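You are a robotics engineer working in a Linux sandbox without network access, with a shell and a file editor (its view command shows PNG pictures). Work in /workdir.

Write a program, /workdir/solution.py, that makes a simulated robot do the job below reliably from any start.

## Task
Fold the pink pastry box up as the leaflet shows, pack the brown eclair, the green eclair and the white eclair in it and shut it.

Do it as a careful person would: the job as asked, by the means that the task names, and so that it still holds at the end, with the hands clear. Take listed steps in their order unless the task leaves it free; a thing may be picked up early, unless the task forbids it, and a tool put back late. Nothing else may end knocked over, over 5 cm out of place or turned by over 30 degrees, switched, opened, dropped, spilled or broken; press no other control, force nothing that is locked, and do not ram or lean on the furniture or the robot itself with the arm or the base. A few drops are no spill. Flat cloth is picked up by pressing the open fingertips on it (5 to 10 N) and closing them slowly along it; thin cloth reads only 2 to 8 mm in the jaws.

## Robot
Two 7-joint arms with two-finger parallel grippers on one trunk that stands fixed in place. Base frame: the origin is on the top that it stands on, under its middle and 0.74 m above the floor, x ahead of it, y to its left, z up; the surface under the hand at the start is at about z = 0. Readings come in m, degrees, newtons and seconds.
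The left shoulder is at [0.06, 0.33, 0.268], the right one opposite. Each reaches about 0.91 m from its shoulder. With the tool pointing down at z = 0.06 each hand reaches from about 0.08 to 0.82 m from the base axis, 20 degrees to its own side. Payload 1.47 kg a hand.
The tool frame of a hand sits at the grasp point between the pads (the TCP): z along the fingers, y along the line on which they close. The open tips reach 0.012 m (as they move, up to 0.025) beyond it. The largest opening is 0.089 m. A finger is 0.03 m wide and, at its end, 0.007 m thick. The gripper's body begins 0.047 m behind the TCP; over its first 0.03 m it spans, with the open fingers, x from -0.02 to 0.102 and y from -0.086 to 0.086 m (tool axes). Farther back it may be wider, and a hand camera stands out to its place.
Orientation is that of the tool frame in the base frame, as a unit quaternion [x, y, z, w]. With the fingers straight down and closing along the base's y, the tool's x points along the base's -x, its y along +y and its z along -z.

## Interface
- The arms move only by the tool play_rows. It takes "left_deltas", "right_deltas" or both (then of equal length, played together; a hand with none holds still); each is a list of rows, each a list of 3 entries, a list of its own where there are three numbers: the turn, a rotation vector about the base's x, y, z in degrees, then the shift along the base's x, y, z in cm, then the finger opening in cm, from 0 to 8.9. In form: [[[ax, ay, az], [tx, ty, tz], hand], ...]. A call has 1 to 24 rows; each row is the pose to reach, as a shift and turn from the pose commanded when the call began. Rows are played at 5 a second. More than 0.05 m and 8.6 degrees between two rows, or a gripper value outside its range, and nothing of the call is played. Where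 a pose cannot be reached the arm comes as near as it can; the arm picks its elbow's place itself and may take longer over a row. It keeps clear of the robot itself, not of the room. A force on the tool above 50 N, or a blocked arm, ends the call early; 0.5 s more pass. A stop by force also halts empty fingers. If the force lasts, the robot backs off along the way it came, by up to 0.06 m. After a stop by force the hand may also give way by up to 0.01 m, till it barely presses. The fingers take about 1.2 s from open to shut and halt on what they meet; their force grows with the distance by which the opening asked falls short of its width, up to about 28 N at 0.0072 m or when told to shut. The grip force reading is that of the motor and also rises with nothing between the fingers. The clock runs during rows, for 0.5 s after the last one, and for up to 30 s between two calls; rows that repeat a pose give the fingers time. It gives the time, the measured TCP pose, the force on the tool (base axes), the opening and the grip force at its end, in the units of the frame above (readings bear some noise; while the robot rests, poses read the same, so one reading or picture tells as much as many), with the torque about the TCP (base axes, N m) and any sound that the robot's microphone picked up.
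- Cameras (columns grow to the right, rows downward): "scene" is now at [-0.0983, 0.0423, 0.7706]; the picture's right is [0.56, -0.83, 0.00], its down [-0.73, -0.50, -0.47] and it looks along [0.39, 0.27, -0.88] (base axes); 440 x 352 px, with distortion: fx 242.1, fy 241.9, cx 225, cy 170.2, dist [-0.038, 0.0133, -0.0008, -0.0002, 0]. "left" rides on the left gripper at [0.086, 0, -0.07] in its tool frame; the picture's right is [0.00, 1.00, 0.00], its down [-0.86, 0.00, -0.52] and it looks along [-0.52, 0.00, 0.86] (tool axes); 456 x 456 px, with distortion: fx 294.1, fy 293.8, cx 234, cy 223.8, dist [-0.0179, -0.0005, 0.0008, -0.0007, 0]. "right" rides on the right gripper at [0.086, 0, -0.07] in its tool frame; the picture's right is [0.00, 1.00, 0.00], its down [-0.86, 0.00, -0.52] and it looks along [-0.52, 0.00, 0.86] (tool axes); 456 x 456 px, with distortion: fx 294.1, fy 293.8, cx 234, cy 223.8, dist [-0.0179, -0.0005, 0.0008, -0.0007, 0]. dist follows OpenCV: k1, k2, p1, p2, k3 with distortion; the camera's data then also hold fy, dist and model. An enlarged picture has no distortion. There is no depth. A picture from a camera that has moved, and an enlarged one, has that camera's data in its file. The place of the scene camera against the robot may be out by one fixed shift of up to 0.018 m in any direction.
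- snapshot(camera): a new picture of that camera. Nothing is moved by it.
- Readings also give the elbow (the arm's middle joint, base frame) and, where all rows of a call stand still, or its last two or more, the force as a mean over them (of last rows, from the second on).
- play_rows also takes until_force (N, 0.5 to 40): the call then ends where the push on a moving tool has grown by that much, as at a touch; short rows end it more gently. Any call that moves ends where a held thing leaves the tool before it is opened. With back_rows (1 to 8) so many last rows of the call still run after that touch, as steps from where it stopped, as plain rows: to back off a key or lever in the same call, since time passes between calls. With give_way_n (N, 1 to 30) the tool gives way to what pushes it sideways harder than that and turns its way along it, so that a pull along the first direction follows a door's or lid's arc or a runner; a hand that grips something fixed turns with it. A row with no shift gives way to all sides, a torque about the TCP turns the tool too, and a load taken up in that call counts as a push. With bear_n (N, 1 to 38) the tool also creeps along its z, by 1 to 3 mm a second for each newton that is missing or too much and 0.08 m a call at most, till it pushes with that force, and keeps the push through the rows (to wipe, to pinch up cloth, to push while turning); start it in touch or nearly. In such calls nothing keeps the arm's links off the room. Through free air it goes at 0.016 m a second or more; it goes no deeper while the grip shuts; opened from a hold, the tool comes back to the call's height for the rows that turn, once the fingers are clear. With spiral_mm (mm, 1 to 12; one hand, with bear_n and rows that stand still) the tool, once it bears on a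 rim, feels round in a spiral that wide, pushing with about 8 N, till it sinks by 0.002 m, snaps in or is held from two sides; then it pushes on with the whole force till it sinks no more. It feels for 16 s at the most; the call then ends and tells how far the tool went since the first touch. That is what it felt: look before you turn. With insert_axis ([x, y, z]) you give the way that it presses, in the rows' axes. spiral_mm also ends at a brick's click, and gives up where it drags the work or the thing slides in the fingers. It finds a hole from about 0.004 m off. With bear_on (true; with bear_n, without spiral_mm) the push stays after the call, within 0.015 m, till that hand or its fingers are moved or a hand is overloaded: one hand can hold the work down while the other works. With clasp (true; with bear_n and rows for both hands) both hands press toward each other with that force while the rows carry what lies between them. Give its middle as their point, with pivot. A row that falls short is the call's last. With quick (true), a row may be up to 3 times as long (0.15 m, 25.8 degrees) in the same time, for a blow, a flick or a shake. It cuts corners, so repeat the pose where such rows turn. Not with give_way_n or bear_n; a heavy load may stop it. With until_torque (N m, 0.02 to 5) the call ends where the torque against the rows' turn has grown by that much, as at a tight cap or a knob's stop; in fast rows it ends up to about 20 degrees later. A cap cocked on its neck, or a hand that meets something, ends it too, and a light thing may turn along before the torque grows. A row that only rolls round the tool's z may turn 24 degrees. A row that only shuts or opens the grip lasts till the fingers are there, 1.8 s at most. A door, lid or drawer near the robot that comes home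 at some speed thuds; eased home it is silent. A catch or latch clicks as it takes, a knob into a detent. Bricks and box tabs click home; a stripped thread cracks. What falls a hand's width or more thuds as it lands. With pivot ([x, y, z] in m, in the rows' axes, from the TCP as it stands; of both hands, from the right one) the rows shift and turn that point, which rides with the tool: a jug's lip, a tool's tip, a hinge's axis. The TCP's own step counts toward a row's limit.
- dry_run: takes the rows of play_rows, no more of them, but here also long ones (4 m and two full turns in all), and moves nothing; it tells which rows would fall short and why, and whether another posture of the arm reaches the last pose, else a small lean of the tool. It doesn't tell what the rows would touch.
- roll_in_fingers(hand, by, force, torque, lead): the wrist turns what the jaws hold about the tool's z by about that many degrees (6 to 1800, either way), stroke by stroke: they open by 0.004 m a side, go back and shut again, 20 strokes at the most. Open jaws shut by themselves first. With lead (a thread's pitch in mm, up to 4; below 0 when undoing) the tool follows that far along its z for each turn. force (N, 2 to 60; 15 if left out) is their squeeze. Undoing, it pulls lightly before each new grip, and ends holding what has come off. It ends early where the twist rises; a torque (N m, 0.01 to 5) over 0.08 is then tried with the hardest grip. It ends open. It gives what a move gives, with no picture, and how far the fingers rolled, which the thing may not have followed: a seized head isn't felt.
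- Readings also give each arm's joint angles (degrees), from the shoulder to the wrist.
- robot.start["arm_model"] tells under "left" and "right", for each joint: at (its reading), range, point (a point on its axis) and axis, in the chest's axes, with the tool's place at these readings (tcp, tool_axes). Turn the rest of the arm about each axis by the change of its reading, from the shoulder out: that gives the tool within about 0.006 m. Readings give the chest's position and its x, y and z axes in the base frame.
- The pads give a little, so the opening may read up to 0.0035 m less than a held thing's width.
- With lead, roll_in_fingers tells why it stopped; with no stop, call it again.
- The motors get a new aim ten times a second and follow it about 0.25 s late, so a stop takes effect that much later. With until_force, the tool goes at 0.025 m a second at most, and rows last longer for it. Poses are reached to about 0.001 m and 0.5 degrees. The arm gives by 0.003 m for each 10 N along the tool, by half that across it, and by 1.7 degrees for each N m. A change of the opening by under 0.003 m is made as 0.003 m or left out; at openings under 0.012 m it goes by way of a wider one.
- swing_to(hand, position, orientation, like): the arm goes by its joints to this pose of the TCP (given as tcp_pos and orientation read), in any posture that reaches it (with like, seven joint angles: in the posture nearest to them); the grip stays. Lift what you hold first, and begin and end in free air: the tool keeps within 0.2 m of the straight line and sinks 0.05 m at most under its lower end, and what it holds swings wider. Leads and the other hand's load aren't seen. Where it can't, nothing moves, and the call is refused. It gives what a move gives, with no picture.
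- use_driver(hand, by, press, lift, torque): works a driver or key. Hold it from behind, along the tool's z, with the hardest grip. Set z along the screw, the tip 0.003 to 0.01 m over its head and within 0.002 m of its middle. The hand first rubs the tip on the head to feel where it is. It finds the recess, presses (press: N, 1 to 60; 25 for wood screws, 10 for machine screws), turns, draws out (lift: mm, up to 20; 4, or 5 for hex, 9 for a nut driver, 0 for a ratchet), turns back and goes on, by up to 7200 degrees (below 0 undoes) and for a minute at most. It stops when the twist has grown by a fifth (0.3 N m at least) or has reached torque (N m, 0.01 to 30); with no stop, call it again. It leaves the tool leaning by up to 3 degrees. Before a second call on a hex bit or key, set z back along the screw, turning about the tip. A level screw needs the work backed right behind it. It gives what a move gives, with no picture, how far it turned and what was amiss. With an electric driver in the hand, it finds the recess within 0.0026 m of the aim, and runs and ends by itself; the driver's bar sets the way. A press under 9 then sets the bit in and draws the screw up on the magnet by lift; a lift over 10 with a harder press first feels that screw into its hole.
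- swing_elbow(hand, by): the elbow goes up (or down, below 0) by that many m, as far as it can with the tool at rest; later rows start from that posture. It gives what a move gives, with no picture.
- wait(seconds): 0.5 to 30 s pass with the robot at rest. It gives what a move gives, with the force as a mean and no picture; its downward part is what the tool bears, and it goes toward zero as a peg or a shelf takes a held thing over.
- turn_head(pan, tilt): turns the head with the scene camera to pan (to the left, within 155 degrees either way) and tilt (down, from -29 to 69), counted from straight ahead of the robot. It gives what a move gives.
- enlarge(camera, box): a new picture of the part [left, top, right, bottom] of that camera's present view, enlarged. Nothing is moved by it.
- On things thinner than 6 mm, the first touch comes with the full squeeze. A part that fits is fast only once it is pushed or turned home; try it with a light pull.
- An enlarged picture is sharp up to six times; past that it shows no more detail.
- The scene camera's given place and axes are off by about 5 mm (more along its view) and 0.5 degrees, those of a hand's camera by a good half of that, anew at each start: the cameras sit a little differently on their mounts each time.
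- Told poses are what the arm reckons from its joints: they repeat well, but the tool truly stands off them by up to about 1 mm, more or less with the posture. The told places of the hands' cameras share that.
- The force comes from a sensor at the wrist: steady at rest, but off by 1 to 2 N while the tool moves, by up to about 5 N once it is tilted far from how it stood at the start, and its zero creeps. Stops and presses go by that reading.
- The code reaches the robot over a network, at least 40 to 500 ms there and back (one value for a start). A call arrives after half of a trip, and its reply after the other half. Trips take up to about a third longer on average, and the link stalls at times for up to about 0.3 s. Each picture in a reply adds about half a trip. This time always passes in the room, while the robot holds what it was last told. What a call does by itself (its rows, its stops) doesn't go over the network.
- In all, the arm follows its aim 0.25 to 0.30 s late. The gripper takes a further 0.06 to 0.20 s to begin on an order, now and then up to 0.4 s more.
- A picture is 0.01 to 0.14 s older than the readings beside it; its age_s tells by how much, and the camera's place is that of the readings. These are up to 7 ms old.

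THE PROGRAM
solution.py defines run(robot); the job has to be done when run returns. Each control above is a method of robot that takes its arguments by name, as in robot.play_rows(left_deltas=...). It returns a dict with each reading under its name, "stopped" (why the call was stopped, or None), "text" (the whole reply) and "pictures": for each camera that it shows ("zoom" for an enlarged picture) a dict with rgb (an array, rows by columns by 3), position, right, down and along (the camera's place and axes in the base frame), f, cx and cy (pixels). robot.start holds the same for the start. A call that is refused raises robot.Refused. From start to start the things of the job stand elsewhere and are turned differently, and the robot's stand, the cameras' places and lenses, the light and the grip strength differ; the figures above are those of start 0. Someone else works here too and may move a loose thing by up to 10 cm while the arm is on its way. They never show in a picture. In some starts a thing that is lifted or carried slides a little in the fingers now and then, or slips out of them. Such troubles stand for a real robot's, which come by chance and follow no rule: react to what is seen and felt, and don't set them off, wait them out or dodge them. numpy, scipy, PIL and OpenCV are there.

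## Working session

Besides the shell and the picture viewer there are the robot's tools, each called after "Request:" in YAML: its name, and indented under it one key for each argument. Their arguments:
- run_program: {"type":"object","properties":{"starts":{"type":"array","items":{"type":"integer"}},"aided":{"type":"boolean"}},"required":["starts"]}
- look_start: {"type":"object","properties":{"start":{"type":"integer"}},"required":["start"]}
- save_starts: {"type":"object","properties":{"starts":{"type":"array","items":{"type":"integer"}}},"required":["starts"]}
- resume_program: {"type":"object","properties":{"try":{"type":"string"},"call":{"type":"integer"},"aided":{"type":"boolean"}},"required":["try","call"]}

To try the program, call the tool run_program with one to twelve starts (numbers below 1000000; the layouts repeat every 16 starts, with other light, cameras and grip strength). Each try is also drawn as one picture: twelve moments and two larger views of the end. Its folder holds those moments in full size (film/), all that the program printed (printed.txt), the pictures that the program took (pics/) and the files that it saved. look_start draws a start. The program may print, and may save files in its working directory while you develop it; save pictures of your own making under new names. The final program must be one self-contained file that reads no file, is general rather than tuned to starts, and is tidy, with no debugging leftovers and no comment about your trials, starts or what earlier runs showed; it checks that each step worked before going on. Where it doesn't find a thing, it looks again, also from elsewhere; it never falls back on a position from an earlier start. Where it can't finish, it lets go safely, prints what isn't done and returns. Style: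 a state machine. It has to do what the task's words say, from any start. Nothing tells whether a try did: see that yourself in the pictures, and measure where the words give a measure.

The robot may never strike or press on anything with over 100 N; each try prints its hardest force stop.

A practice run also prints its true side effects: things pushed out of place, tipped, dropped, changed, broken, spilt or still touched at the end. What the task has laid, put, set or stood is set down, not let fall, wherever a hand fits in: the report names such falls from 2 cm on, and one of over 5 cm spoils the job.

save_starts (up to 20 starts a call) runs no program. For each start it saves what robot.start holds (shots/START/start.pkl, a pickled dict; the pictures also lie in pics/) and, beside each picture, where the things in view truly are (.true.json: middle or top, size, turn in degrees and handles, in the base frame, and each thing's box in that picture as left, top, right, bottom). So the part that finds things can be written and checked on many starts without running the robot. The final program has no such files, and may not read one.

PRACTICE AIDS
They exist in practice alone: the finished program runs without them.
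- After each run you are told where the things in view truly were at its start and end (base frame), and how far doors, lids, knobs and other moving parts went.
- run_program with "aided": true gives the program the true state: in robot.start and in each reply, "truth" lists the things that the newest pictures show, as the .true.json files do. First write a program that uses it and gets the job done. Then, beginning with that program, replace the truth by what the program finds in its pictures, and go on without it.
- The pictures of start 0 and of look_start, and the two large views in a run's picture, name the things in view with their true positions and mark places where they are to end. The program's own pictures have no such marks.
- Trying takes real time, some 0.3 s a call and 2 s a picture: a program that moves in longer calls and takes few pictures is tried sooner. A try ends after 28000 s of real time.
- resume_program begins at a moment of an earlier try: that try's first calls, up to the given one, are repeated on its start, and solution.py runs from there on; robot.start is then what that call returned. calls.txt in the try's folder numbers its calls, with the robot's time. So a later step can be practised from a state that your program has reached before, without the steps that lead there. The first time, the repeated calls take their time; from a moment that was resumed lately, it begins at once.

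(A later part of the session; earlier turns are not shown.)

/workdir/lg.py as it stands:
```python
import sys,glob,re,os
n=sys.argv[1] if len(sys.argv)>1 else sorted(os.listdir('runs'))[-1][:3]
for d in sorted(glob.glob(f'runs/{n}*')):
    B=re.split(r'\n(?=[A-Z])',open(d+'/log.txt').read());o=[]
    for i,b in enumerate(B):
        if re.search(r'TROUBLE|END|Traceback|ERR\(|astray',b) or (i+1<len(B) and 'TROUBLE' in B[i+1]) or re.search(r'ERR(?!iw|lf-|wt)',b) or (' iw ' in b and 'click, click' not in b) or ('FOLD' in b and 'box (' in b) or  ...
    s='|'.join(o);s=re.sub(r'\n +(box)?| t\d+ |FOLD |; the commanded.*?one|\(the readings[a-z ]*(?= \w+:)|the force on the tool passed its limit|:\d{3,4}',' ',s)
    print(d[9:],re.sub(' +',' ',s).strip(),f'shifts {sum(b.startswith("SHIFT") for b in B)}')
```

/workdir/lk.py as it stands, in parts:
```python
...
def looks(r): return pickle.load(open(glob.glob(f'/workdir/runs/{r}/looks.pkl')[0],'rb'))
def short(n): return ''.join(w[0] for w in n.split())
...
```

Request:
run_program:
  starts: [32,34,35,36,37,38,39,42,43,44,53]
  aided: false

```text
start 32: the program ran to its end; ended at 1301 s after 715 calls; force stops 1, the hardest at 53 N; side effects: none; picture: runs/069_start32/film.png
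truly, at the start (base frame, m): pink pastry box middle [0.124, 0.187, 0.002], turned 143.0 degrees; eclair middle [0.293, 0.477, 0.017], turned 42.0 degrees; pink pastry box inside top [0.123, 0.186, 0.003], turned 143.0 degrees; eclair middle [0.34, 0.524, 0.017], turned 45.0 degrees; eclair middle [0.387, 0.57, 0.017], turned 48.0 degrees; eclair tray middle [0.34, 0.524, 0.005], turned 45.0 degrees; leaflet middle [0.281, 0.016, 0.133], turned -132.0 degrees; pink pastry box inner wall middle [0.215, 0.309, 0.002], turned to 0.0 degrees (shut 90.0, open 0.0); pink pastry box left side middle [0.206, 0.126, 0.002], turned to -0.0 degrees (shut 90.0, open 0.0); pink pastry box left front ear middle [0.262, 0.202, 0.002], turned to -0.0 degrees (shut 90.0, open 0.0); pink pastry box wall top middle [0.198, 0.286, 0.002], turned to -0.0 degrees (shut 90.0, open 0.0); pink pastry box left back ear middle [0.15, 0.05, 0.002], turned to 0.0 degrees (shut 90.0, open 0.0); pink pastry box front wall middle [0.18, 0.263, 0.002], turned to -0.0 degrees (shut 90.0, open 0.0); pink pastry box left lid wing middle [0.085, -0.018, 0.002], turned to 0.0 degrees (shut 90.0, open 0.0)
truly, at the end (base frame, m): pink pastry box middle [0.057, 0.122, 0.002], turned -124.0 degrees; eclair middle [0.028, 0.08, 0.016], turned 54.0 degrees; pink pastry box inside top [0.058, 0.121, 0.003], turned -124.0 degrees; eclair middle [0.085, 0.165, 0.016], turned 55.0 degrees; eclair middle [0.057, 0.123, 0.016], turned 56.0 degrees; pink pastry box left lid wing middle [0.223, 0.1, 0.073], turned to 82.9 degrees (shut 90.0, open 0.0); pink pastry box lid flap middle [0.222, 0.011, 0.126], turned to 59.7 degrees (shut 90.0, open 0.0); pink pastry box left back ear middle [0.143, 0.124,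 0.028], turned to 79.8 degrees (shut 90.0, open 0.0); pink pastry box lid middle [0.191, 0.032, 0.058], turned to 37.6 degrees (shut 90.0, open 0.0); pink pastry box left side middle [0.1, 0.186, 0.027], turned to 88.5 degrees (shut 90.0, open 0.0); pink pastry box right lid wing middle [0.14, -0.023, 0.073], turned to 83.0 degrees (shut 90.0, open 0.0); pink pastry box back wall middle [0.135, 0.07, 0.006], turned to 10.3 degrees (shut 90.0, open 0.0); pink pastry box right back ear middle [0.088, 0.042, 0.028], turned to 78.3 degrees (shut 90.0, open 0.0); pink pastry box wall top middle [0.002, 0.159, 0.053], turned to 75.0 degrees (shut 90.0, open 0.0); pink pastry box left front ear middle [0.029, 0.199, 0.028], turned to 89.6 degrees (shut 90.0, open 0.0); pink pastry box inner wall middle [0.005, 0.157, 0.029], turned to 104.0 degrees (shut 90.0, open 0.0)
truly, parts that move: pink pastry box inner wall turns from 90 (shut) to 0 (open) degrees: 0 at the start, 0 to 133.9 on the way, 104 at the end; pink pastry box left side turns from 90 (shut) to 0 (open) degrees: -0 at the start, -0 to 137.3 on the way, 88.5 at the end; pink pastry box left front ear turns from 90 (shut) to 0 (open) degrees: -0 at the start, -4.8 to 119.4 on the way, 89.6 at the end; pink pastry box wall top turns from 90 (shut) to 0 (open) degrees: -0 at the start, -0.4 to 81.3 on the way, 75 at the end; pink pastry box left back ear turns from 90 (shut) to 0 (open) degrees: 0 at the start, -4.8 to 86.3 on the way, 79.8 at the end; pink pastry box front wall turns from 90 (shut) to 0 (open) degrees: -0 at the start, -0.1 to 99.1 on the way, 89.7 at the end; pink pastry box left lid wing turns from 90 (shut) to 0 (open) degrees: 0 at the start, 0 to 163.9 on the way, 82.9 at the end; pink pastry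 box right front ear turns from 90 (shut) to 0 (open) degrees: -0 at the start, -1.4 to 119.9 on the way, 89.8 at the end
Not done: folding the lid, putting the leaflet back

start 34: the simulator could not run this start; take another

start 35: the program ran to its end; ended at 1211 s after 692 calls; force stops 0; side effects: none; picture: runs/069_start35/film.png
truly, at the start (base frame, m): pink pastry box middle [0.087, -0.156, 0.002], turned -27.0 degrees; eclair middle [0.06, -0.521, 0.017], turned -31.0 degrees; pink pastry box inside top [0.088, -0.155, 0.003], turned -27.0 degrees; eclair middle [0.119, -0.551, 0.017], turned -28.0 degrees; eclair middle [0.178, -0.581, 0.017], turned -24.0 degrees; pink pastry box right lid wing middle [0.253, -0.03, 0.002], turned to 0.0 degrees (shut 90.0, open 0.0); door lever middle [0.361, -0.886, 0.281], turned to -0.0 degrees (shut 0.0, open 40.0); pink pastry box right back ear middle [0.221, -0.118, 0.002], turned to 0.0 degrees (shut 90.0, open 0.0); pink pastry box lid flap middle [0.208, 0.084, 0.002], turned to 0.0 degrees (shut 90.0, open 0.0); eclair tray middle [0.119, -0.551, 0.005], turned -28.0 degrees; pink pastry box lid middle [0.17, 0.008, 0.002], turned to 0.0 degrees (shut 90.0, open 0.0); pink pastry box back wall middle [0.13, -0.072, 0.002], turned to -0.0 degrees (shut 90.0, open 0.0); pink pastry box right side middle [0.178, -0.202, 0.002], turned to -0.0 degrees (shut 90.0, open 0.0)
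truly, at the end (base frame, m): pink pastry box middle [0.174, -0.011, 0.002], turned -21.0 degrees; eclair middle [0.06, -0.521, 0.017], turned -31.0 degrees; pink pastry box inside top [0.175, -0.009, 0.003], turned -21.0 degrees; eclair middle [0.119, -0.551, 0.017], turned -28.0 degrees; eclair middle [0.178, -0.581, 0.017], turned -24.0 degrees; eclair tray middle [0.119, -0.551, 0.005], turned -28.0 degrees; leaflet middle [-0.201, -0.162, 0.133], turned 79.0 degrees
truly, parts that move: pink pastry box right lid wing turns from 90 (shut) to 0 (open) degrees: 0 at the start, -0.3 to 164.4 on the way, 84.5 at the end; door lever turns from 0 (shut) to 40 (open) degrees: -0 at the start, -0 to -0 on the way, -0 at the end; pink pastry box right back ear turns from 90 (shut) to 0 (open) degrees: 0 at the start, -1.5 to 86.8 on the way, 83.4 at the end; pink pastry box lid flap turns from 90 (shut) to 0 (open) degrees: 0 at the start, 0 to 94.9 on the way, 46.3 at the end; pink pastry box lid turns from 90 (shut) to 0 (open) degrees: 0 at the start, -2.1 to 17.9 on the way, 7.8 at the end; pink pastry box back wall turns from 90 (shut) to 0 (open) degrees: -0 at the start, -1.1 to 58.8 on the way, 34.2 at the end; pink pastry box right side turns from 90 (shut) to 0 (open) degrees: -0 at the start, -0 to 134.1 on the way, 88.5 at the end; pink pastry box inner wall turns from 90 (shut) to 0 (open) degrees: 0 at the start, 0 to 134.3 on the way, 100.4 at the end
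Not done: packing the brown eclair, packing the green eclair, making room for the last eclair, packing the white eclair, folding the lid

start 36: the program ran to its end; ended at 1195 s after 653 calls; force stops 0; side effects: none; picture: runs/069_start36/film.png
truly, at the start (base frame, m): pink pastry box middle [0.137, 0.196, 0.002], turned 179.0 degrees; eclair middle [0.2, 0.502, 0.017], turned 139.0 degrees; pink pastry box inside top [0.136, 0.195, 0.003], turned 179.0 degrees; eclair middle [0.148, 0.542, 0.017], turned 142.0 degrees; eclair middle [0.096, 0.583, 0.017], turned 145.0 degrees; door lever middle [-0.161, 0.886, 0.281], turned to -0.0 degrees (shut 0.0, open 40.0); leaflet middle [0.426, 0.26, 0.133], turned -93.0 degrees; eclair tray middle [0.148, 0.542, 0.005], turned 142.0 degrees; pink pastry box left back ear middle [0.237, 0.1, 0.002], turned to 0.0 degrees (shut 90.0, open 0.0); pink pastry box left lid wing middle [0.224, 0.007, 0.002], turned to 0.0 degrees (shut 90.0, open 0.0); pink pastry box left side middle [0.239, 0.194, 0.002], turned to -0.0 degrees (shut 90.0, open 0.0); pink pastry box lid middle [0.133, 0.012, 0.002], turned to 0.0 degrees (shut 90.0, open 0.0); pink pastry box back wall middle [0.135, 0.101, 0.002], turned to -0.0 degrees (shut 90.0, open 0.0); pink pastry box left front ear middle [0.24, 0.289, 0.002], turned to -0.0 degrees (shut 90.0, open 0.0); pink pastry box lid flap middle [0.131, -0.073, 0.002], turned to 0.0 degrees (shut 90.0, open 0.0)
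truly, at the end (base frame, m): pink pastry box middle [0.454, -0.024, 0.002], turned -175.0 degrees
truly, parts that move: door lever turns from 0 (shut) to 40 (open) degrees: -0 at the start, -0 to -0 on the way, -0 at the end; pink pastry box left back ear turns from 90 (shut) to 0 (open) degrees: 0 at the start, -2.8 to 90 on the way, 89.7 at the end; pink pastry box left lid wing turns from 90 (shut) to 0 (open) degrees: 0 at the start, 0 to 161.6 on the way, 87.9 at the end; pink pastry box left side turns from 90 (shut) to 0 (open) degrees: -0 at the start, -0 to 136.1 on the way, 89.4 at the end; pink pastry box lid turns from 90 (shut) to 0 (open) degrees: 0 at the start, 0 to 93.1 on the way, 93.1 at the end; pink pastry box back wall turns from 90 (shut) to 0 (open) degrees: -0 at the start, -0.8 to 90.5 on the way, 87.6 at the end; pink pastry box left front ear turns from 90 (shut) to 0 (open) degrees: -0 at the start, -2.8 to 116.2 on the way, 89.6 at the end; pink pastry box lid flap turns from 90 (shut) to 0 (open) degrees: 0 at the start, 0 to 97.7 on the way, 86.6 at the end
The box is folded, packed and shut.

start 37: the program ran to its end; ended at 1397 s after 687 calls; force stops 0; side effects: none; picture: runs/069_start37/film.png
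truly, at the start (base frame, m): pink pastry box middle [0.147, -0.176, 0.002], turned 0.0 degrees; eclair middle [0.056, -0.6, 0.017], turned 48.0 degrees; pink pastry box inside top [0.147, -0.174, 0.003], turned 0.0 degrees; eclair middle [0.098, -0.549, 0.017], turned 51.0 degrees; eclair middle [0.139, -0.498, 0.017], turned 54.0 degrees; door lever middle [0.361, -0.886, 0.281], turned to -0.0 degrees (shut 0.0, open 40.0); pink pastry box right back ear middle [0.248, -0.081, 0.002], turned to 0.0 degrees (shut 90.0, open 0.0); eclair tray middle [0.098, -0.549, 0.005], turned 51.0 degrees; pink pastry box right side middle [0.249, -0.175, 0.002], turned to -0.0 degrees (shut 90.0, open 0.0); pink pastry box right lid wing middle [0.237, 0.012, 0.002], turned to 0.0 degrees (shut 90.0, open 0.0); pink pastry box right front ear middle [0.25, -0.27, 0.002], turned to -0.0 degrees (shut 90.0, open 0.0); pink pastry box back wall middle [0.146, -0.081, 0.002], turned to -0.0 degrees (shut 90.0, open 0.0); pink pastry box lid middle [0.146, 0.009, 0.002], turned to -0.0 degrees (shut 90.0, open 0.0)
truly, at the end (base frame, m): pink pastry box middle [0.164, -0.088, 0.002], turned -56.0 degrees; eclair middle [0.056, -0.6, 0.017], turned 48.0 degrees; pink pastry box inside top [0.165, -0.087, 0.003], turned -56.0 degrees; eclair middle [0.098, -0.549, 0.017], turned 51.0 degrees; eclair middle [0.139, -0.498, 0.017], turned 54.0 degrees; pink pastry box wall top middle [0.109, -0.125, 0.053], turned to 76.6 degrees (shut 90.0, open 0.0); pink pastry box lid flap middle [0.325, 0.02, 0.131], turned to 48.5 degrees (shut 90.0, open 0.0); pink pastry box inner wall middle [0.112, -0.123, 0.029], turned to 102.3 degrees (shut 90.0, open 0.0); pink pastry box front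 wall middle [0.107, -0.127, 0.027], turned to 89.6 degrees (shut 90.0, open 0.0); pink pastry box left front ear middle [0.083, -0.085, 0.028], turned to 89.9 degrees (shut 90.0, open 0.0); pink pastry box right side middle [0.207, -0.152, 0.027], turned to 88.4 degrees (shut 90.0, open 0.0); pink pastry box left side middle [0.121, -0.024, 0.027], turned to 88.4 degrees (shut 90.0, open 0.0); pink pastry box right back ear middle [0.25, -0.09, 0.028], turned to 79.3 degrees (shut 90.0, open 0.0); pink pastry box left back ear middle [0.195, -0.008, 0.028], turned to 79.7 degrees (shut 90.0, open 0.0); pink pastry box lid middle [0.296, 0.0, 0.06], turned to 43.5 degrees (shut 90.0, open 0.0); pink pastry box left lid wing middle [0.242, 0.059, 0.074], turned to 69.1 degrees (shut 90.0, open 0.0)
truly, parts that move: door lever turns from 0 (shut) to 40 (open) degrees: -0 at the start, -0 to -0 on the way, -0 at the end; pink pastry box right back ear turns from 90 (shut) to 0 (open) degrees: 0 at the start, -1.4 to 86 on the way, 79.3 at the end; pink pastry box right side turns from 90 (shut) to 0 (open) degrees: -0 at the start, -0 to 135.1 on the way, 88.4 at the end; pink pastry box right lid wing turns from 90 (shut) to 0 (open) degrees: 0 at the start, 0 to 163.3 on the way, 84.5 at the end; pink pastry box right front ear turns from 90 (shut) to 0 (open) degrees: -0 at the start, -1.4 to 123.5 on the way, 89.9 at the end; pink pastry box back wall turns from 90 (shut) to 0 (open) degrees: -0 at the start, -0.4 to 52 on the way, 8.9 at the end; pink pastry box lid turns from 90 (shut) to 0 (open) degrees: -0 at the start, -0.2 to 85.1 on the way, 43.5 at the end; pink pastry box inner wall turns from 90 (shut) to 0 (open) degrees: 0 at the start, 0 to 125.5 on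 the way, 102.3 at the end
Not done: folding the back wall, packing the brown eclair, packing the green eclair, making room for the last eclair, packing the white eclair, folding the lid

start 38: the program ran to its end; ended at 1180 s after 686 calls; force stops 0; side effects: none; picture: runs/069_start38/film.png
truly, at the start (base frame, m): pink pastry box middle [0.221, 0.262, 0.002], turned 137.0 degrees; eclair middle [0.453, 0.391, 0.017], turned 106.0 degrees; pink pastry box inside top [0.22, 0.261, 0.003], turned 137.0 degrees; eclair middle [0.432, 0.453, 0.017], turned 109.0 degrees; eclair middle [0.411, 0.516, 0.017], turned 112.0 degrees; leaflet middle [0.324, 0.03, 0.133], turned -140.0 degrees; eclair tray middle [0.432, 0.453, 0.005], turned 109.0 degrees; pink pastry box inner wall middle [0.326, 0.373, 0.002], turned to 0.0 degrees (shut 90.0, open 0.0); pink pastry box left side middle [0.296, 0.192, 0.002], turned to -0.0 degrees (shut 90.0, open 0.0); pink pastry box left back ear middle [0.231, 0.124, 0.002], turned to 0.0 degrees (shut 90.0, open 0.0); pink pastry box wall top middle [0.306, 0.352, 0.002], turned to -0.0 degrees (shut 90.0, open 0.0); pink pastry box left front ear middle [0.361, 0.261, 0.002], turned to -0.0 degrees (shut 90.0, open 0.0); pink pastry box front wall middle [0.286, 0.331, 0.002], turned to -0.0 degrees (shut 90.0, open 0.0); pink pastry box left lid wing middle [0.159, 0.063, 0.002], turned to 0.0 degrees (shut 90.0, open 0.0); pink pastry box back wall middle [0.156, 0.193, 0.002], turned to -0.0 degrees (shut 90.0, open 0.0); door lever middle [0.442, 0.953, 0.281], turned to -0.0 degrees (shut 0.0, open 40.0)
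truly, at the end (base frame, m): pink pastry box middle [0.278, 0.308, 0.002], turned -176.0 degrees; eclair middle [0.229, 0.3, 0.016], turned -176.0 degrees; pink pastry box inside top [0.278, 0.306, 0.003], turned -176.0 degrees; eclair middle [0.329, 0.309, 0.016], turned -178.0 degrees; eclair middle [0.279, 0.305, 0.016], turned -176.0 degrees; pink pastry box left back ear middle [0.332, 0.24, 0.028], turned to 79.0 degrees (shut 90.0, open 0.0); pink pastry box right back ear middle [0.234, 0.234, 0.028], turned to 79.7 degrees (shut 90.0, open 0.0); pink pastry box wall top middle [0.274, 0.374, 0.053], turned to 78.1 degrees (shut 90.0, open 0.0); pink pastry box back wall middle [0.284, 0.214, 0.004], turned to 6.6 degrees (shut 90.0, open 0.0); pink pastry box front wall middle [0.274, 0.377, 0.027], turned to 89.6 degrees (shut 90.0, open 0.0); pink pastry box inner wall middle [0.274, 0.37, 0.029], turned to 101.0 degrees (shut 90.0, open 0.0); pink pastry box left side middle [0.355, 0.313, 0.027], turned to 88.6 degrees (shut 90.0, open 0.0); pink pastry box left front ear middle [0.322, 0.377, 0.028], turned to 89.6 degrees (shut 90.0, open 0.0); pink pastry box right side middle [0.201, 0.303, 0.027], turned to 88.6 degrees (shut 90.0, open 0.0); pink pastry box lid middle [0.289, 0.144, 0.054], turned to 39.9 degrees (shut 90.0, open 0.0); pink pastry box left lid wing middle [0.364, 0.161, 0.069], turned to 79.6 degrees (shut 90.0, open 0.0)
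truly, parts that move: pink pastry box inner wall turns from 90 (shut) to 0 (open) degrees: 0 at the start, 0 to 134.3 on the way, 101 at the end; pink pastry box left side turns from 90 (shut) to 0 (open) degrees: -0 at the start, -0 to 135.6 on the way, 88.6 at the end; pink pastry box left back ear turns from 90 (shut) to 0 (open) degrees: 0 at the start, -1.9 to 82.6 on the way, 79 at the end; pink pastry box wall top turns from 90 (shut) to 0 (open) degrees: -0 at the start, -0.4 to 87.1 on the way, 78.1 at the end; pink pastry box left front ear turns from 90 (shut) to 0 (open) degrees: -0 at the start, -2 to 117.6 on the way, 89.6 at the end; pink pastry box front wall turns from 90 (shut) to 0 (open) degrees: -0 at the start, -0.1 to 98.3 on the way, 89.6 at the end; pink pastry box left lid wing turns from 90 (shut) to 0 (open) degrees: 0 at the start, 0 to 162.4 on the way, 79.6 at the end; pink pastry box back wall turns from 90 (shut) to 0 (open) degrees: -0 at the start, -0.8 to 23.5 on the way, 6.6 at the end
Not done: folding the lid, putting the leaflet back

start 39: the program ran to its end; ended at 1353 s after 715 calls; force stops 0; side effects: none; picture: runs/069_start39/film.png
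truly, at the start (base frame, m): pink pastry box middle [0.076, 0.149, 0.002], turned 16.0 degrees; eclair middle [0.058, -0.185, 0.017], turned 12.0 degrees; pink pastry box inside top [0.076, 0.151, 0.003], turned 16.0 degrees; eclair middle [0.121, -0.168, 0.017], turned 15.0 degrees; eclair middle [0.185, -0.151, 0.017], turned 18.0 degrees; door lever middle [0.361, -0.586, 0.281], turned to -0.0 degrees (shut 0.0, open 40.0); door middle [0.65, -0.586, 0.259], turned to 0.0 degrees (shut 0.0, open 100.0); pink pastry box right front ear middle [0.201, 0.086, 0.002], turned to -0.0 degrees (shut 90.0, open 0.0); pink pastry box right side middle [0.175, 0.177, 0.002], turned to -0.0 degrees (shut 90.0, open 0.0); pink pastry box right back ear middle [0.148, 0.268, 0.002], turned to 0.0 degrees (shut 90.0, open 0.0); pink pastry box front wall middle [0.103, 0.058, 0.002], turned to -0.0 degrees (shut 90.0, open 0.0); pink pastry box wall top middle [0.111, 0.03, 0.002], turned to -0.0 degrees (shut 90.0, open 0.0); pink pastry box inner wall middle [0.119, 0.003, 0.002], turned to 0.0 degrees (shut 90.0, open 0.0); pink pastry box right lid wing middle [0.112, 0.354, 0.002], turned to 0.0 degrees (shut 90.0, open 0.0)
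truly, at the end (base frame, m): pink pastry box middle [0.189, 0.148, 0.002], turned -91.0 degrees; door lever middle [0.361, -0.586, 0.281], turned to -0.0 degrees (shut 0.0, open 40.0)
truly, parts that move: door lever turns from 0 (shut) to 40 (open) degrees: -0 at the start, -0 to -0 on the way, -0 at the end; door turns from 0 (shut) to 100 (open) degrees: 0 at the start, 0 to 0 on the way, 0 at the end; pink pastry box right front ear turns from 90 (shut) to 0 (open) degrees: -0 at the start, -2.6 to 117.9 on the way, 89.6 at the end; pink pastry box right side turns from 90 (shut) to 0 (open) degrees: -0 at the start, -0 to 135.9 on the way, 89.4 at the end; pink pastry box right back ear turns from 90 (shut) to 0 (open) degrees: 0 at the start, -35.9 to 90 on the way, 89.6 at the end; pink pastry box front wall turns from 90 (shut) to 0 (open) degrees: -0 at the start, -0.1 to 98.5 on the way, 89.7 at the end; pink pastry box wall top turns from 90 (shut) to 0 (open) degrees: -0 at the start, -0.4 to 80 on the way, 74.7 at the end; pink pastry box inner wall turns from 90 (shut) to 0 (open) degrees: 0 at the start, 0 to 135.9 on the way, 104.2 at the end
The box is folded, packed and shut.

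start 42: the program ran to its end; ended at 960 s after 558 calls; force stops 0; side effects: none; picture: runs/069_start42/film.png
truly, at the start (base frame, m): pink pastry box middle [0.123, 0.168, 0.002], turned -171.0 degrees; eclair middle [0.194, 0.508, 0.017], turned 173.0 degrees; pink pastry box inside top [0.124, 0.166, 0.003], turned -171.0 degrees; eclair middle [0.128, 0.513, 0.017], turned 176.0 degrees; eclair middle [0.062, 0.518, 0.017], turned 179.0 degrees; door lever middle [-0.161, 0.886, 0.281], turned to -0.0 degrees (shut 0.0, open 40.0); leaflet middle [0.427, 0.29, 0.133], turned -69.0 degrees; pink pastry box left back ear middle [0.239, 0.09, 0.002], turned to 0.0 degrees (shut 90.0, open 0.0); pink pastry box left lid wing middle [0.242, -0.004, 0.002], turned to 0.0 degrees (shut 90.0, open 0.0); pink pastry box left side middle [0.224, 0.183, 0.002], turned to -0.0 degrees (shut 90.0, open 0.0); eclair tray middle [0.128, 0.513, 0.005], turned 176.0 degrees; pink pastry box left front ear middle [0.21, 0.277, 0.002], turned to -0.0 degrees (shut 90.0, open 0.0); pink pastry box back wall middle [0.138, 0.074, 0.002], turned to -0.0 degrees (shut 90.0, open 0.0); pink pastry box lid middle [0.151, -0.015, 0.002], turned to 0.0 degrees (shut 90.0, open 0.0); pink pastry box lid flap middle [0.164, -0.098, 0.002], turned to 0.0 degrees (shut 90.0, open 0.0)
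truly, at the end (base frame, m): pink pastry box middle [0.28, 0.058, 0.002], turned -158.0 degrees; eclair middle [0.235, 0.037, 0.016], turned -157.0 degrees; pink pastry box inside top [0.281, 0.057, 0.003], turned -158.0 degrees; eclair middle [0.328, 0.075, 0.016], turned -158.0 degrees; pink pastry box right side middle [0.209, 0.029, 0.027], turned to 88.5 degrees (shut 90.0, open 0.0); pink pastry box wall top middle [0.255, 0.119, 0.053], turned to 77.1 degrees (shut 90.0, open 0.0); pink pastry box right back ear middle [0.261, -0.024, 0.028], turned to 83.0 degrees (shut 90.0, open 0.0); pink pastry box right front ear middle [0.211, 0.101, 0.028], turned to 89.9 degrees (shut 90.0, open 0.0); pink pastry box inner wall middle [0.257, 0.116, 0.029], turned to 101.8 degrees (shut 90.0, open 0.0); pink pastry box front wall middle [0.254, 0.122, 0.027], turned to 89.6 degrees (shut 90.0, open 0.0); pink pastry box right lid wing middle [0.268, -0.107, 0.089], turned to 83.8 degrees (shut 90.0, open 0.0); pink pastry box back wall middle [0.315, -0.026, 0.015], turned to 32.5 degrees (shut 90.0, open 0.0); pink pastry box left front ear middle [0.3, 0.137, 0.028], turned to 89.9 degrees (shut 90.0, open 0.0); pink pastry box left back ear middle [0.352, 0.013, 0.028], turned to 83.0 degrees (shut 90.0, open 0.0); pink pastry box left side middle [0.352, 0.087, 0.027], turned to 88.4 degrees (shut 90.0, open 0.0); pink pastry box lid middle [0.34, -0.089, 0.073], turned to 10.4 degrees (shut 90.0, open 0.0)
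truly, parts that move: door lever turns from 0 (shut) to 40 (open) degrees: -0 at the start, -0 to -0 on the way, -0 at the end; pink pastry box left back ear turns from 90 (shut) to 0 (open) degrees: 0 at the start, -1.8 to 86.5 on the way, 83 at the end; pink pastry box left lid wing turns from 90 (shut) to 0 (open) degrees: 0 at the start, 0 to 161.8 on the way, 83.2 at the end; pink pastry box left side turns from 90 (shut) to 0 (open) degrees: -0 at the start, -0 to 135.4 on the way, 88.4 at the end; pink pastry box left front ear turns from 90 (shut) to 0 (open) degrees: -0 at the start, -1.9 to 121.3 on the way, 89.9 at the end; pink pastry box back wall turns from 90 (shut) to 0 (open) degrees: -0 at the start, -1 to 56.7 on the way, 32.5 at the end; pink pastry box lid turns from 90 (shut) to 0 (open) degrees: 0 at the start, -0.8 to 21.4 on the way, 10.4 at the end; pink pastry box lid flap turns from 90 (shut) to 0 (open) degrees: 0 at the start, 0 to 93.5 on the way, 45.4 at the end
Not done: packing the white eclair, folding the lid

start 43: the program ran to its end; ended at 1144 s after 621 calls; force stops 0; side effects: none; picture: runs/069_start43/film.png
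truly, at the start (base frame, m): pink pastry box middle [0.221, 0.239, 0.002], turned 145.0 degrees; eclair middle [0.329, 0.484, 0.017], turned -14.0 degrees; pink pastry box inside top [0.22, 0.237, 0.003], turned 145.0 degrees; eclair middle [0.394, 0.472, 0.017], turned -11.0 degrees; eclair middle [0.459, 0.46, 0.017], turned -8.0 degrees; leaflet middle [0.346, 0.014, 0.133], turned -127.0 degrees; pink pastry box left back ear middle [0.251, 0.103, 0.002], turned to 0.0 degrees (shut 90.0, open 0.0); pink pastry box left side middle [0.305, 0.181, 0.002], turned to -0.0 degrees (shut 90.0, open 0.0); eclair tray middle [0.394, 0.472, 0.005], turned -11.0 degrees; pink pastry box left lid wing middle [0.189, 0.033, 0.002], turned to 0.0 degrees (shut 90.0, open 0.0); pink pastry box left front ear middle [0.359, 0.259, 0.002], turned to -0.0 degrees (shut 90.0, open 0.0); pink pastry box inner wall middle [0.308, 0.364, 0.002], turned to 0.0 degrees (shut 90.0, open 0.0); pink pastry box back wall middle [0.167, 0.161, 0.002], turned to -0.0 degrees (shut 90.0, open 0.0); pink pastry box wall top middle [0.291, 0.34, 0.002], turned to -0.0 degrees (shut 90.0, open 0.0); pink pastry box lid middle [0.116, 0.087, 0.002], turned to 0.0 degrees (shut 90.0, open 0.0); pink pastry box front wall middle [0.275, 0.317, 0.002], turned to -0.0 degrees (shut 90.0, open 0.0)
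truly, at the end (base frame, m): pink pastry box middle [0.265, 0.31, 0.002], turned -171.0 degrees
truly, parts that move: pink pastry box left back ear turns from 90 (shut) to 0 (open) degrees: 0 at the start, -3.1 to 90 on the way, 89.6 at the end; pink pastry box left side turns from 90 (shut) to 0 (open) degrees: -0 at the start, -0 to 136.4 on the way, 89.2 at the end; pink pastry box left lid wing turns from 90 (shut) to 0 (open) degrees: 0 at the start, 0 to 162.5 on the way, 87.8 at the end; pink pastry box left front ear turns from 90 (shut) to 0 (open) degrees: -0 at the start, -3.2 to 119.5 on the way, 89.6 at the end; pink pastry box inner wall turns from 90 (shut) to 0 (open) degrees: 0 at the start, 0 to 132.3 on the way, 100.2 at the end; pink pastry box back wall turns from 90 (shut) to 0 (open) degrees: -0 at the start, -1.5 to 90.5 on the way, 87.5 at the end; pink pastry box wall top turns from 90 (shut) to 0 (open) degrees: -0 at the start, -0.4 to 89.8 on the way, 78.8 at the end; pink pastry box lid turns from 90 (shut) to 0 (open) degrees: 0 at the start, -0.1 to 91.9 on the way, 91.9 at the end
The box is folded, packed and shut.

start 44: the program ran to its end; ended at 1321 s after 728 calls; force stops 0; side effects: none; picture: runs/069_start44/film.png
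truly, at the start (base frame, m): pink pastry box middle [0.128, -0.177, 0.002], turned 25.0 degrees; eclair middle [0.082, -0.585, 0.017], turned 114.0 degrees; pink pastry box inside top [0.127, -0.175, 0.003], turned 25.0 degrees; eclair middle [0.051, -0.526, 0.017], turned 117.0 degrees; eclair middle [0.021, -0.468, 0.017], turned 120.0 degrees; eclair tray middle [0.051, -0.526, 0.005], turned 117.0 degrees; pink pastry box right side middle [0.22, -0.134, 0.002], turned to -0.0 degrees (shut 90.0, open 0.0); pink pastry box right front ear middle [0.26, -0.22, 0.002], turned to -0.0 degrees (shut 90.0, open 0.0); pink pastry box right back ear middle [0.18, -0.048, 0.002], turned to 0.0 degrees (shut 90.0, open 0.0); pink pastry box right lid wing middle [0.131, 0.031, 0.002], turned to 0.0 degrees (shut 90.0, open 0.0); pink pastry box front wall middle [0.167, -0.263, 0.002], turned to -0.0 degrees (shut 90.0, open 0.0); pink pastry box wall top middle [0.179, -0.289, 0.002], turned to -0.0 degrees (shut 90.0, open 0.0); pink pastry box inner wall middle [0.191, -0.315, 0.002], turned to 0.0 degrees (shut 90.0, open 0.0); pink pastry box back wall middle [0.088, -0.091, 0.002], turned to -0.0 degrees (shut 90.0, open 0.0)
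truly, at the end (base frame, m): pink pastry box middle [0.125, -0.149, 0.002], turned -34.0 degrees; eclair middle [0.166, -0.175, 0.016], turned 145.0 degrees; pink pastry box inside top [0.126, -0.147, 0.003], turned -34.0 degrees; eclair middle [0.084, -0.118, 0.016], turned 146.0 degrees; eclair middle [0.021, -0.468, 0.017], turned 120.0 degrees; eclair tray middle [0.051, -0.526, 0.005], turned 117.0 degrees; pink pastry box wall top middle [0.088, -0.203, 0.053], turned to 77.8 degrees (shut 90.0, open 0.0); pink pastry box front wall middle [0.086, -0.206, 0.027], turned to 89.6 degrees (shut 90.0, open 0.0); pink pastry box inner wall middle [0.09, -0.2, 0.029], turned to 101.2 degrees (shut 90.0, open 0.0); leaflet middle [-0.206, -0.243, 0.133], turned 91.0 degrees; pink pastry box right side middle [0.188, -0.192, 0.027], turned to 88.9 degrees (shut 90.0, open 0.0); pink pastry box left side middle [0.061, -0.105, 0.027], turned to 88.5 degrees (shut 90.0, open 0.0); pink pastry box right back ear middle [0.204, -0.119, 0.028], turned to 84.0 degrees (shut 90.0, open 0.0); pink pastry box left back ear middle [0.123, -0.064, 0.028], turned to 83.4 degrees (shut 90.0, open 0.0); pink pastry box back wall middle [0.176, -0.074, 0.016], turned to 33.8 degrees (shut 90.0, open 0.0)
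truly, parts that move: pink pastry box right side turns from 90 (shut) to 0 (open) degrees: -0 at the start, -0 to 134.8 on the way, 88.9 at the end; pink pastry box right front ear turns from 90 (shut) to 0 (open) degrees: -0 at the start, -1.1 to 119.2 on the way, 89.6 at the end; pink pastry box right back ear turns from 90 (shut) to 0 (open) degrees: 0 at the start, -1.1 to 86.8 on the way, 84 at the end; pink pastry box right lid wing turns from 90 (shut) to 0 (open) degrees: 0 at the start, 0 to 164.3 on the way, 84.2 at the end; pink pastry box front wall turns from 90 (shut) to 0 (open) degrees: -0 at the start, -0.1 to 98.9 on the way, 89.6 at the end; pink pastry box wall top turns from 90 (shut) to 0 (open) degrees: -0 at the start, -0.5 to 79.7 on the way, 77.8 at the end; pink pastry box inner wall turns from 90 (shut) to 0 (open) degrees: 0 at the start, 0 to 135.3 on the way, 101.2 at the end; pink pastry box back wall turns from 90 (shut) to 0 (open) degrees: -0 at the start, -1.1 to 36 on the way, 33.8 at the end
Not done: packing the white eclair, folding the lid

start 53: the program ran to its end; ended at 1171 s after 661 calls; force stops 0; side effects: none; picture: runs/069_start53/film.png
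truly, at the start (base frame, m): pink pastry box middle [0.147, -0.176, 0.002], turned 0.0 degrees; eclair middle [0.056, -0.6, 0.017], turned 48.0 degrees; pink pastry box inside top [0.147, -0.174, 0.003], turned 0.0 degrees; eclair middle [0.098, -0.549, 0.017], turned 51.0 degrees; eclair middle [0.139, -0.498, 0.017], turned 54.0 degrees; eclair tray middle [0.098, -0.549, 0.005], turned 51.0 degrees; pink pastry box right back ear middle [0.248, -0.081, 0.002], turned to 0.0 degrees (shut 90.0, open 0.0); pink pastry box right lid wing middle [0.237, 0.012, 0.002], turned to 0.0 degrees (shut 90.0, open 0.0); pink pastry box right side middle [0.249, -0.175, 0.002], turned to -0.0 degrees (shut 90.0, open 0.0); pink pastry box lid middle [0.146, 0.009, 0.002], turned to -0.0 degrees (shut 90.0, open 0.0); pink pastry box right front ear middle [0.25, -0.27, 0.002], turned to -0.0 degrees (shut 90.0, open 0.0); pink pastry box back wall middle [0.146, -0.081, 0.002], turned to -0.0 degrees (shut 90.0, open 0.0); pink pastry box lid flap middle [0.145, 0.093, 0.002], turned to 0.0 degrees (shut 90.0, open 0.0)
truly, at the end (base frame, m): pink pastry box middle [0.146, 0.138, 0.002], turned -104.0 degrees
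truly, parts that move: pink pastry box right back ear turns from 90 (shut) to 0 (open) degrees: 0 at the start, -2.1 to 90 on the way, 89.7 at the end; pink pastry box right lid wing turns from 90 (shut) to 0 (open) degrees: 0 at the start, 0 to 165 on the way, 87.9 at the end; pink pastry box right side turns from 90 (shut) to 0 (open) degrees: -0 at the start, -0 to 135.6 on the way, 89.4 at the end; pink pastry box lid turns from 90 (shut) to 0 (open) degrees: -0 at the start, -2 to 93.1 on the way, 93.1 at the end; pink pastry box right front ear turns from 90 (shut) to 0 (open) degrees: -0 at the start, -2.1 to 121.4 on the way, 89.6 at the end; pink pastry box back wall turns from 90 (shut) to 0 (open) degrees: -0 at the start, -1.5 to 90.5 on the way, 87.6 at the end; pink pastry box lid flap turns from 90 (shut) to 0 (open) degrees: 0 at the start, 0 to 103.5 on the way, 86.6 at the end; pink pastry box inner wall turns from 90 (shut) to 0 (open) degrees: 0 at the start, 0 to 132.7 on the way, 101.5 at the end
The box is folded, packed and shut.
```

```bash
cd /workdir; python3 lg.py 069 | sed 's/ take_places travel[ a-z]*/ ../g' | cut -c1-1300
```

```text
start32 SHIFT #94 astray| #392 bw 3 bw=8 |TROUBLE folding the back wall has not worked fold | #474 bw 2 astray bw=33 l=15 | #630 l 2|TROUBLE stopped in row 8 (left hand): at 53 N fold through |RECOVER #651 |TROUBLE the box is not to be made out recover check_fold box | #675 l 1|TROUBLE the box is not where it was fold confirm_box |RECOVER #693 |TROUBLE the box is not to be made out recover check_fold box |END real 2239 left 1 shifts 4
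start35 #68 ls 2 astray astray|TROUBLE an arm came to another posture than planned fold ..| #84 ls 2 astray astray|TROUBLE an arm came to another posture than planned fold ..| #94 rs 2|TROUBLE folding the right side has not worked fold | #120 rs 2 astray astray|TROUBLE an arm came to another posture than planned fold ..| #136 rs 3 astray rs=72 rfe=-17 | #387 fw 2 (185 -21 -1.1) fw=52 iw=27 |PICK #611 |TROUBLE right hand would fall short: row 16 (row 16: the arm would meet the robot's body; short by 0.027 m and 259.0 d pick take_places rehearse |PICK #628 |TROUBLE right hand would fall short: row 16, 17, 18, 19, 20, 21, 22 (row 16: joint 7 at its end (1 is at the shoulder) pick take_places rehearse |PICK #637 |TROUBLE right hand would fall short: row 16 (row 16: the arm would meet the robot's body; short by 0.027 m and 259.0 d pick take_places rehearse |PICK #646 |TROUBLE right hand would fall short: row 16, 17, 18, 19, 20, 21, 22 (row 16: joint 7 at its end (1 is at the shoulder) pick take_places rehearse |PICK #655 |TROUBLE right hand would fall short: row 16 (row 16: joint 4, 7 at its end (1 is at the shoulder); short by 0.021 m an pick take_places rehearse |PICK #668 |TROUBLE right hand would fall short: row 16 (row 16: joint 4, 7 at its end (1 is at the shoulder); short by 0.
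start36 #124 rs 2 rs=16 |TROUBLE folding the right side has not worked fold | #597 l 1 (454 -25 -174.7) bw=86 l=93 lf=86 |END real 1983 left 0 shifts 4
start37 #485 llw 3 astray llw=85 | #539 bw 2 bw=9 |TROUBLE folding the back wall has not worked fold | #593 bw 1 bw=23 l=29 lf=56 llw=69 |TROUBLE folding the back wall has not worked fold | #626 bw 1 l=39 |TROUBLE folding the back wall has not worked fold | #648 bw 1 bw=17 |TROUBLE folding the back wall has not worked fold | #668 bw 1 bw=10 |TROUBLE folding the back wall has not worked fold |END real 2328 left 6 shifts 8
start38 #122 rs 1 rs=20 |TROUBLE folding the right side has not worked fold | #150 rs 1 (275 230 -155.1) rs=73 rfe=-11 | #560 l 1 (283 297 -177.2) bw=7 l=31 lf=50 |TROUBLE folding the lid has not worked fold | #591 l 1 l=41 lf=64 |TROUBLE folding the lid has not worked fold | #623 l 1|TROUBLE folding the lid has not worked fold | #656 l 1|TROUBLE folding the lid has not worked fold |END real 2074 left 1 shifts 3
start39 #362 llw 2 astray llw=86 |SHIFT #494 |TROUBLE the box is not where it was shift confirm_box | #661 l 3 astray bw=88 l=89 lf=83 |END real 2175 left 0 shifts 9
start42 #135 rbe 2 astray rbe=82 | #196 rfe 2 astray rfe=70 | #245 fw 2 astray fw=50 iw=25 |PICK #493 ecl wg (-52 3 0.5)|TROUBLE the white eclair has been moved pick |PICK #505 ecl g (-51 3 0.1)|TROUBLE the white eclair is not where it was pick |FIND_ECLAIR #515 ecl g (-51 3 0.1) ecl bg (-52 3 1.0) (46 4 0.4) ecl g (-52 3 -0.2) ecl ecl g (-50 2 -0.4) ecl bg (-50 2 0.1) (50 3 -1.9) ecl g (-49 1 1.2)|TROUBLE the white eclair is not to be seen find_eclair |PICK #548 ecl bg (-50 1 -2.1) (50 2 -0.1)|TROUBLE the white eclair is not where it was pick |END real 1853 left 2 shifts 3
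start43 #239 fw 2 astray astray|TROUBLE an arm came to another posture than planned fold ..|END real 1963 left 0 shifts 3
start44 #112 ls 2 ls=15 |TROUBLE folding the left side has not worked fold | #143 ls 2|TROUBLE folding the left side has not worked fold |PICK #630 |TROUBLE right hand would fall short: row 15 (row 15: the arm would meet the robot's body; short by 0.021 m and 215.0 d pick take_places rehearse |PICK #644 |TROUBLE right hand would fall short: row 15 (row 15: joint 6, 7 at its end (1 is at the shoulder); short by 0.023 m an pick take_places rehearse |PICK #659 |TROUBLE right hand would fall short: row 15 (row 15: the arm would meet the robot's body; short by 0.022 m and 202.0 d pick take_places rehearse |PICK #671 |TROUBLE right hand would fall short: row 15 (row 15: joint 6, 7 at its end (1 is at the shoulder); short by 0.023 m an pick take_places rehearse |PICK #683 |TROUBLE right hand would fall short: row 15 (row 15: the arm would meet the robot's body; short by 0.022 m and 202.0 d pick take_places rehearse |PICK #696 |TROUBLE right hand would fall short: row 15 (row 15: joint 6, 7 at its end (1 is at the shoulder); short by 0.023 m an pick take_places rehearse |PICK #708 |TROUBLE right hand would fall short: row 15 (row 15: the arm would meet the robot's body; short by 0.022 m and 202.0 d pick take_places rehearse |PICK #720 |TROUBLE right hand would fall short: row 15 (row 15:
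start53 END real 2110 left 0 shifts 7
```

```bash
cd /workdir; ./py <<'E'
for r in sorted(glob.glob('runs/06[5-8]*/looks.pkl')):
    r=r.split('/')[1];o=[]
    for l in looks(r):
        if l['kind']=='box' and l['args'] and l.get('true'):
            k=list(l['args'][0]);a=l['true']['angles']
            if 'back ear' in k[0]: o.append(f"{short(k[0])}{a[k[0]]:.1f}/{a[k[0].split()[0]+' side']:.0f}")
            elif k==['back wall'] or len(k)>5: o.append(f"[{a['left back ear']:.0f} {a['right back ear']:.0f} bw{a['back wall']:.0f} l{a['lid']:.0f}]")
    if len(o)>3: print(r[9:],*o)
E
```

```text
  File "/tmp/_s.py", line 7, in <module>
    if 'back ear' in k[0]: o.append(f"{short(k[0])}{a[k[0]]:.1f}/{a[k[0].split()[0]+' side']:.0f}")
                     ~^^^
IndexError: list index out of range
```

```bash
cd /workdir; cat > /tmp/ea.py <<'E'
for r in sorted(glob.glob(f'runs/{sys.argv[1]}*/looks.pkl')):
    r=r.split('/')[1];o=[]
    for l in looks(r):
        if l['kind']=='box' and l['args'] and l['args'][0]:
            k=list(l['args'][0]);a=(l.get('true') or l['after'])['angles']
            if 'back ear' in k[0]: o.append(f"{k[0][0]}{a[k[0]]:.0f}/{a[k[0].split()[0]+' side']:.0f}")
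            elif k==['back wall']: o.append(f"[{a['left back ear']:.0f} {a['right back ear']:.0f} b{a['back wall']:.0f} l{a['lid']:.0f}]")
    if len(o)>1: print(r[9:],*o[:5])
E
./py '06[89]' < /tmp/ea.py; ./py <<'E'
tr('069_start38',568,590);tr('069_start32',640,652)
E
```

```text
17 r83/61 l80/64 [80 83 b15 l-2] [85 85 b41 l3]
18 l81/63 r81/65 [81 82 b14 l-1] [84 83 b37 l3]
21 r82/61 l2/71 l82/71 l82/71
24 l82/61 r83/62 [82 83 b14 l-0] [85 84 b35 l3]
25 l81/64 r80/63 [81 80 b14 l-0] [84 84 b35 l4]
29 l81/64 r81/62 [81 81 b14 l-2] [84 84 b36 l2]
30 r83/66 l83/64 [83 83 b15 l-2] [85 85 b40 l3]
31 l82/61 r82/63 [82 82 b14 l-0] [84 85 b35 l2]
32 l81/65 r80/66 [80 79 b8 l4] [81 79 b16 l9] [81 79 b33 l15]
35 r78/69 l80/69 [80 80 b12 l0] [82 82 b37 l4]
36 r82/71 l83/66 [81 81 b15 l1] [81 81 b37 l4]
37 r75/65 l80/66 [82 78 b9 l2] [81 79 b16 l4] [81 79 b23 l29]
38 r82/72 l81/63 [80 81 b15 l3] [82 82 b33 l10]
39 r82/67 l80/64 [80 80 b16 l0] [84 83 b40 l3]
42 r82/67 l82/64 [79 81 b12 l0] [83 83 b37 l4]
43 r82/67 l81/64 [80 80 b15 l3] [83 82 b34 l9]
44 r76/62 l81/64 [82 81 b13 l0] [83 83 b36 l3]
53 l81/69 r83/63 [80 81 b12 l-0] [83 83 b37 l3]
571 l 4 [  0.  -85.4  66.9] F [-1. -1.  0.] 17 
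572 l 8 [  0.  -85.1  60.2] F [-0.  0.  0.] 18 stopped in row 6 (
573 l 4 [  0.4 -84.7  58.6] F [-3.  1. 10.] 19 
574 r 24 [  0.5  88.3 181.8] F [-0.  1.  2.] 0 
575 r 10 [ -2.6  18.4 136. ] F [ 5. 19. 28.] 0 
576 r 9 [ 0.6 45.2 86.2] F [-0.  1.  0.] 85 
577 l 7 [   2.6 -124.6   82.7] F [-0. -0. -0.] 16 stopped in row 7 (
578 l 2 [   0.4 -125.2   87.5] F [-0.  0. -0.] 16 
579 l 3 [   0.7 -125.2  136.6] F [-0.  0. -0.] 0 
580 r 3 [-0.  45.2 76.1] F [-0.  1.  1.] 85 
581 l 18 [  0.5 -69.4  92.4] F [-0.  0. -0.] 0 
582 l 6 [  0.3 -73.   76.3] F [-0.  0. -0.] 0 
582 r 6 [ 0.2 45.2 60.4] F [-0.  1.  1.] 85 
583 l 5 [   0.7 -142.2  101.9] F [-0.  0. -0.] 0 
584 r 8 [ 0.4 45.8 39.9] F [0. 2. 3.] 86 
585 r 12 [ 0.3 48.  90.3] F [-0.  1.  0.] 85 
647 r 4 [  1.7 -86.6  67. ] F [ 1.  0. -0.] 18 
648 r 8 [  1.3 -85.9  62.8] F [1. 1. 0.] 18 stopped in row 5 (
649 r 4 [  2.3 -85.4  60.6] F [-2.  3. 12.] 19 
650 l 24 [ -0.7  86.8 182.1] F [ 0.  2. -2.] 0 
651 l 10 [  2.   53.8 175.2] F [-0.  2. -0.] 0 stopped in row 8 (
652 r 1 [  5.9 -98.3  58. ] F [ 1.  0. -0.] 28 
```

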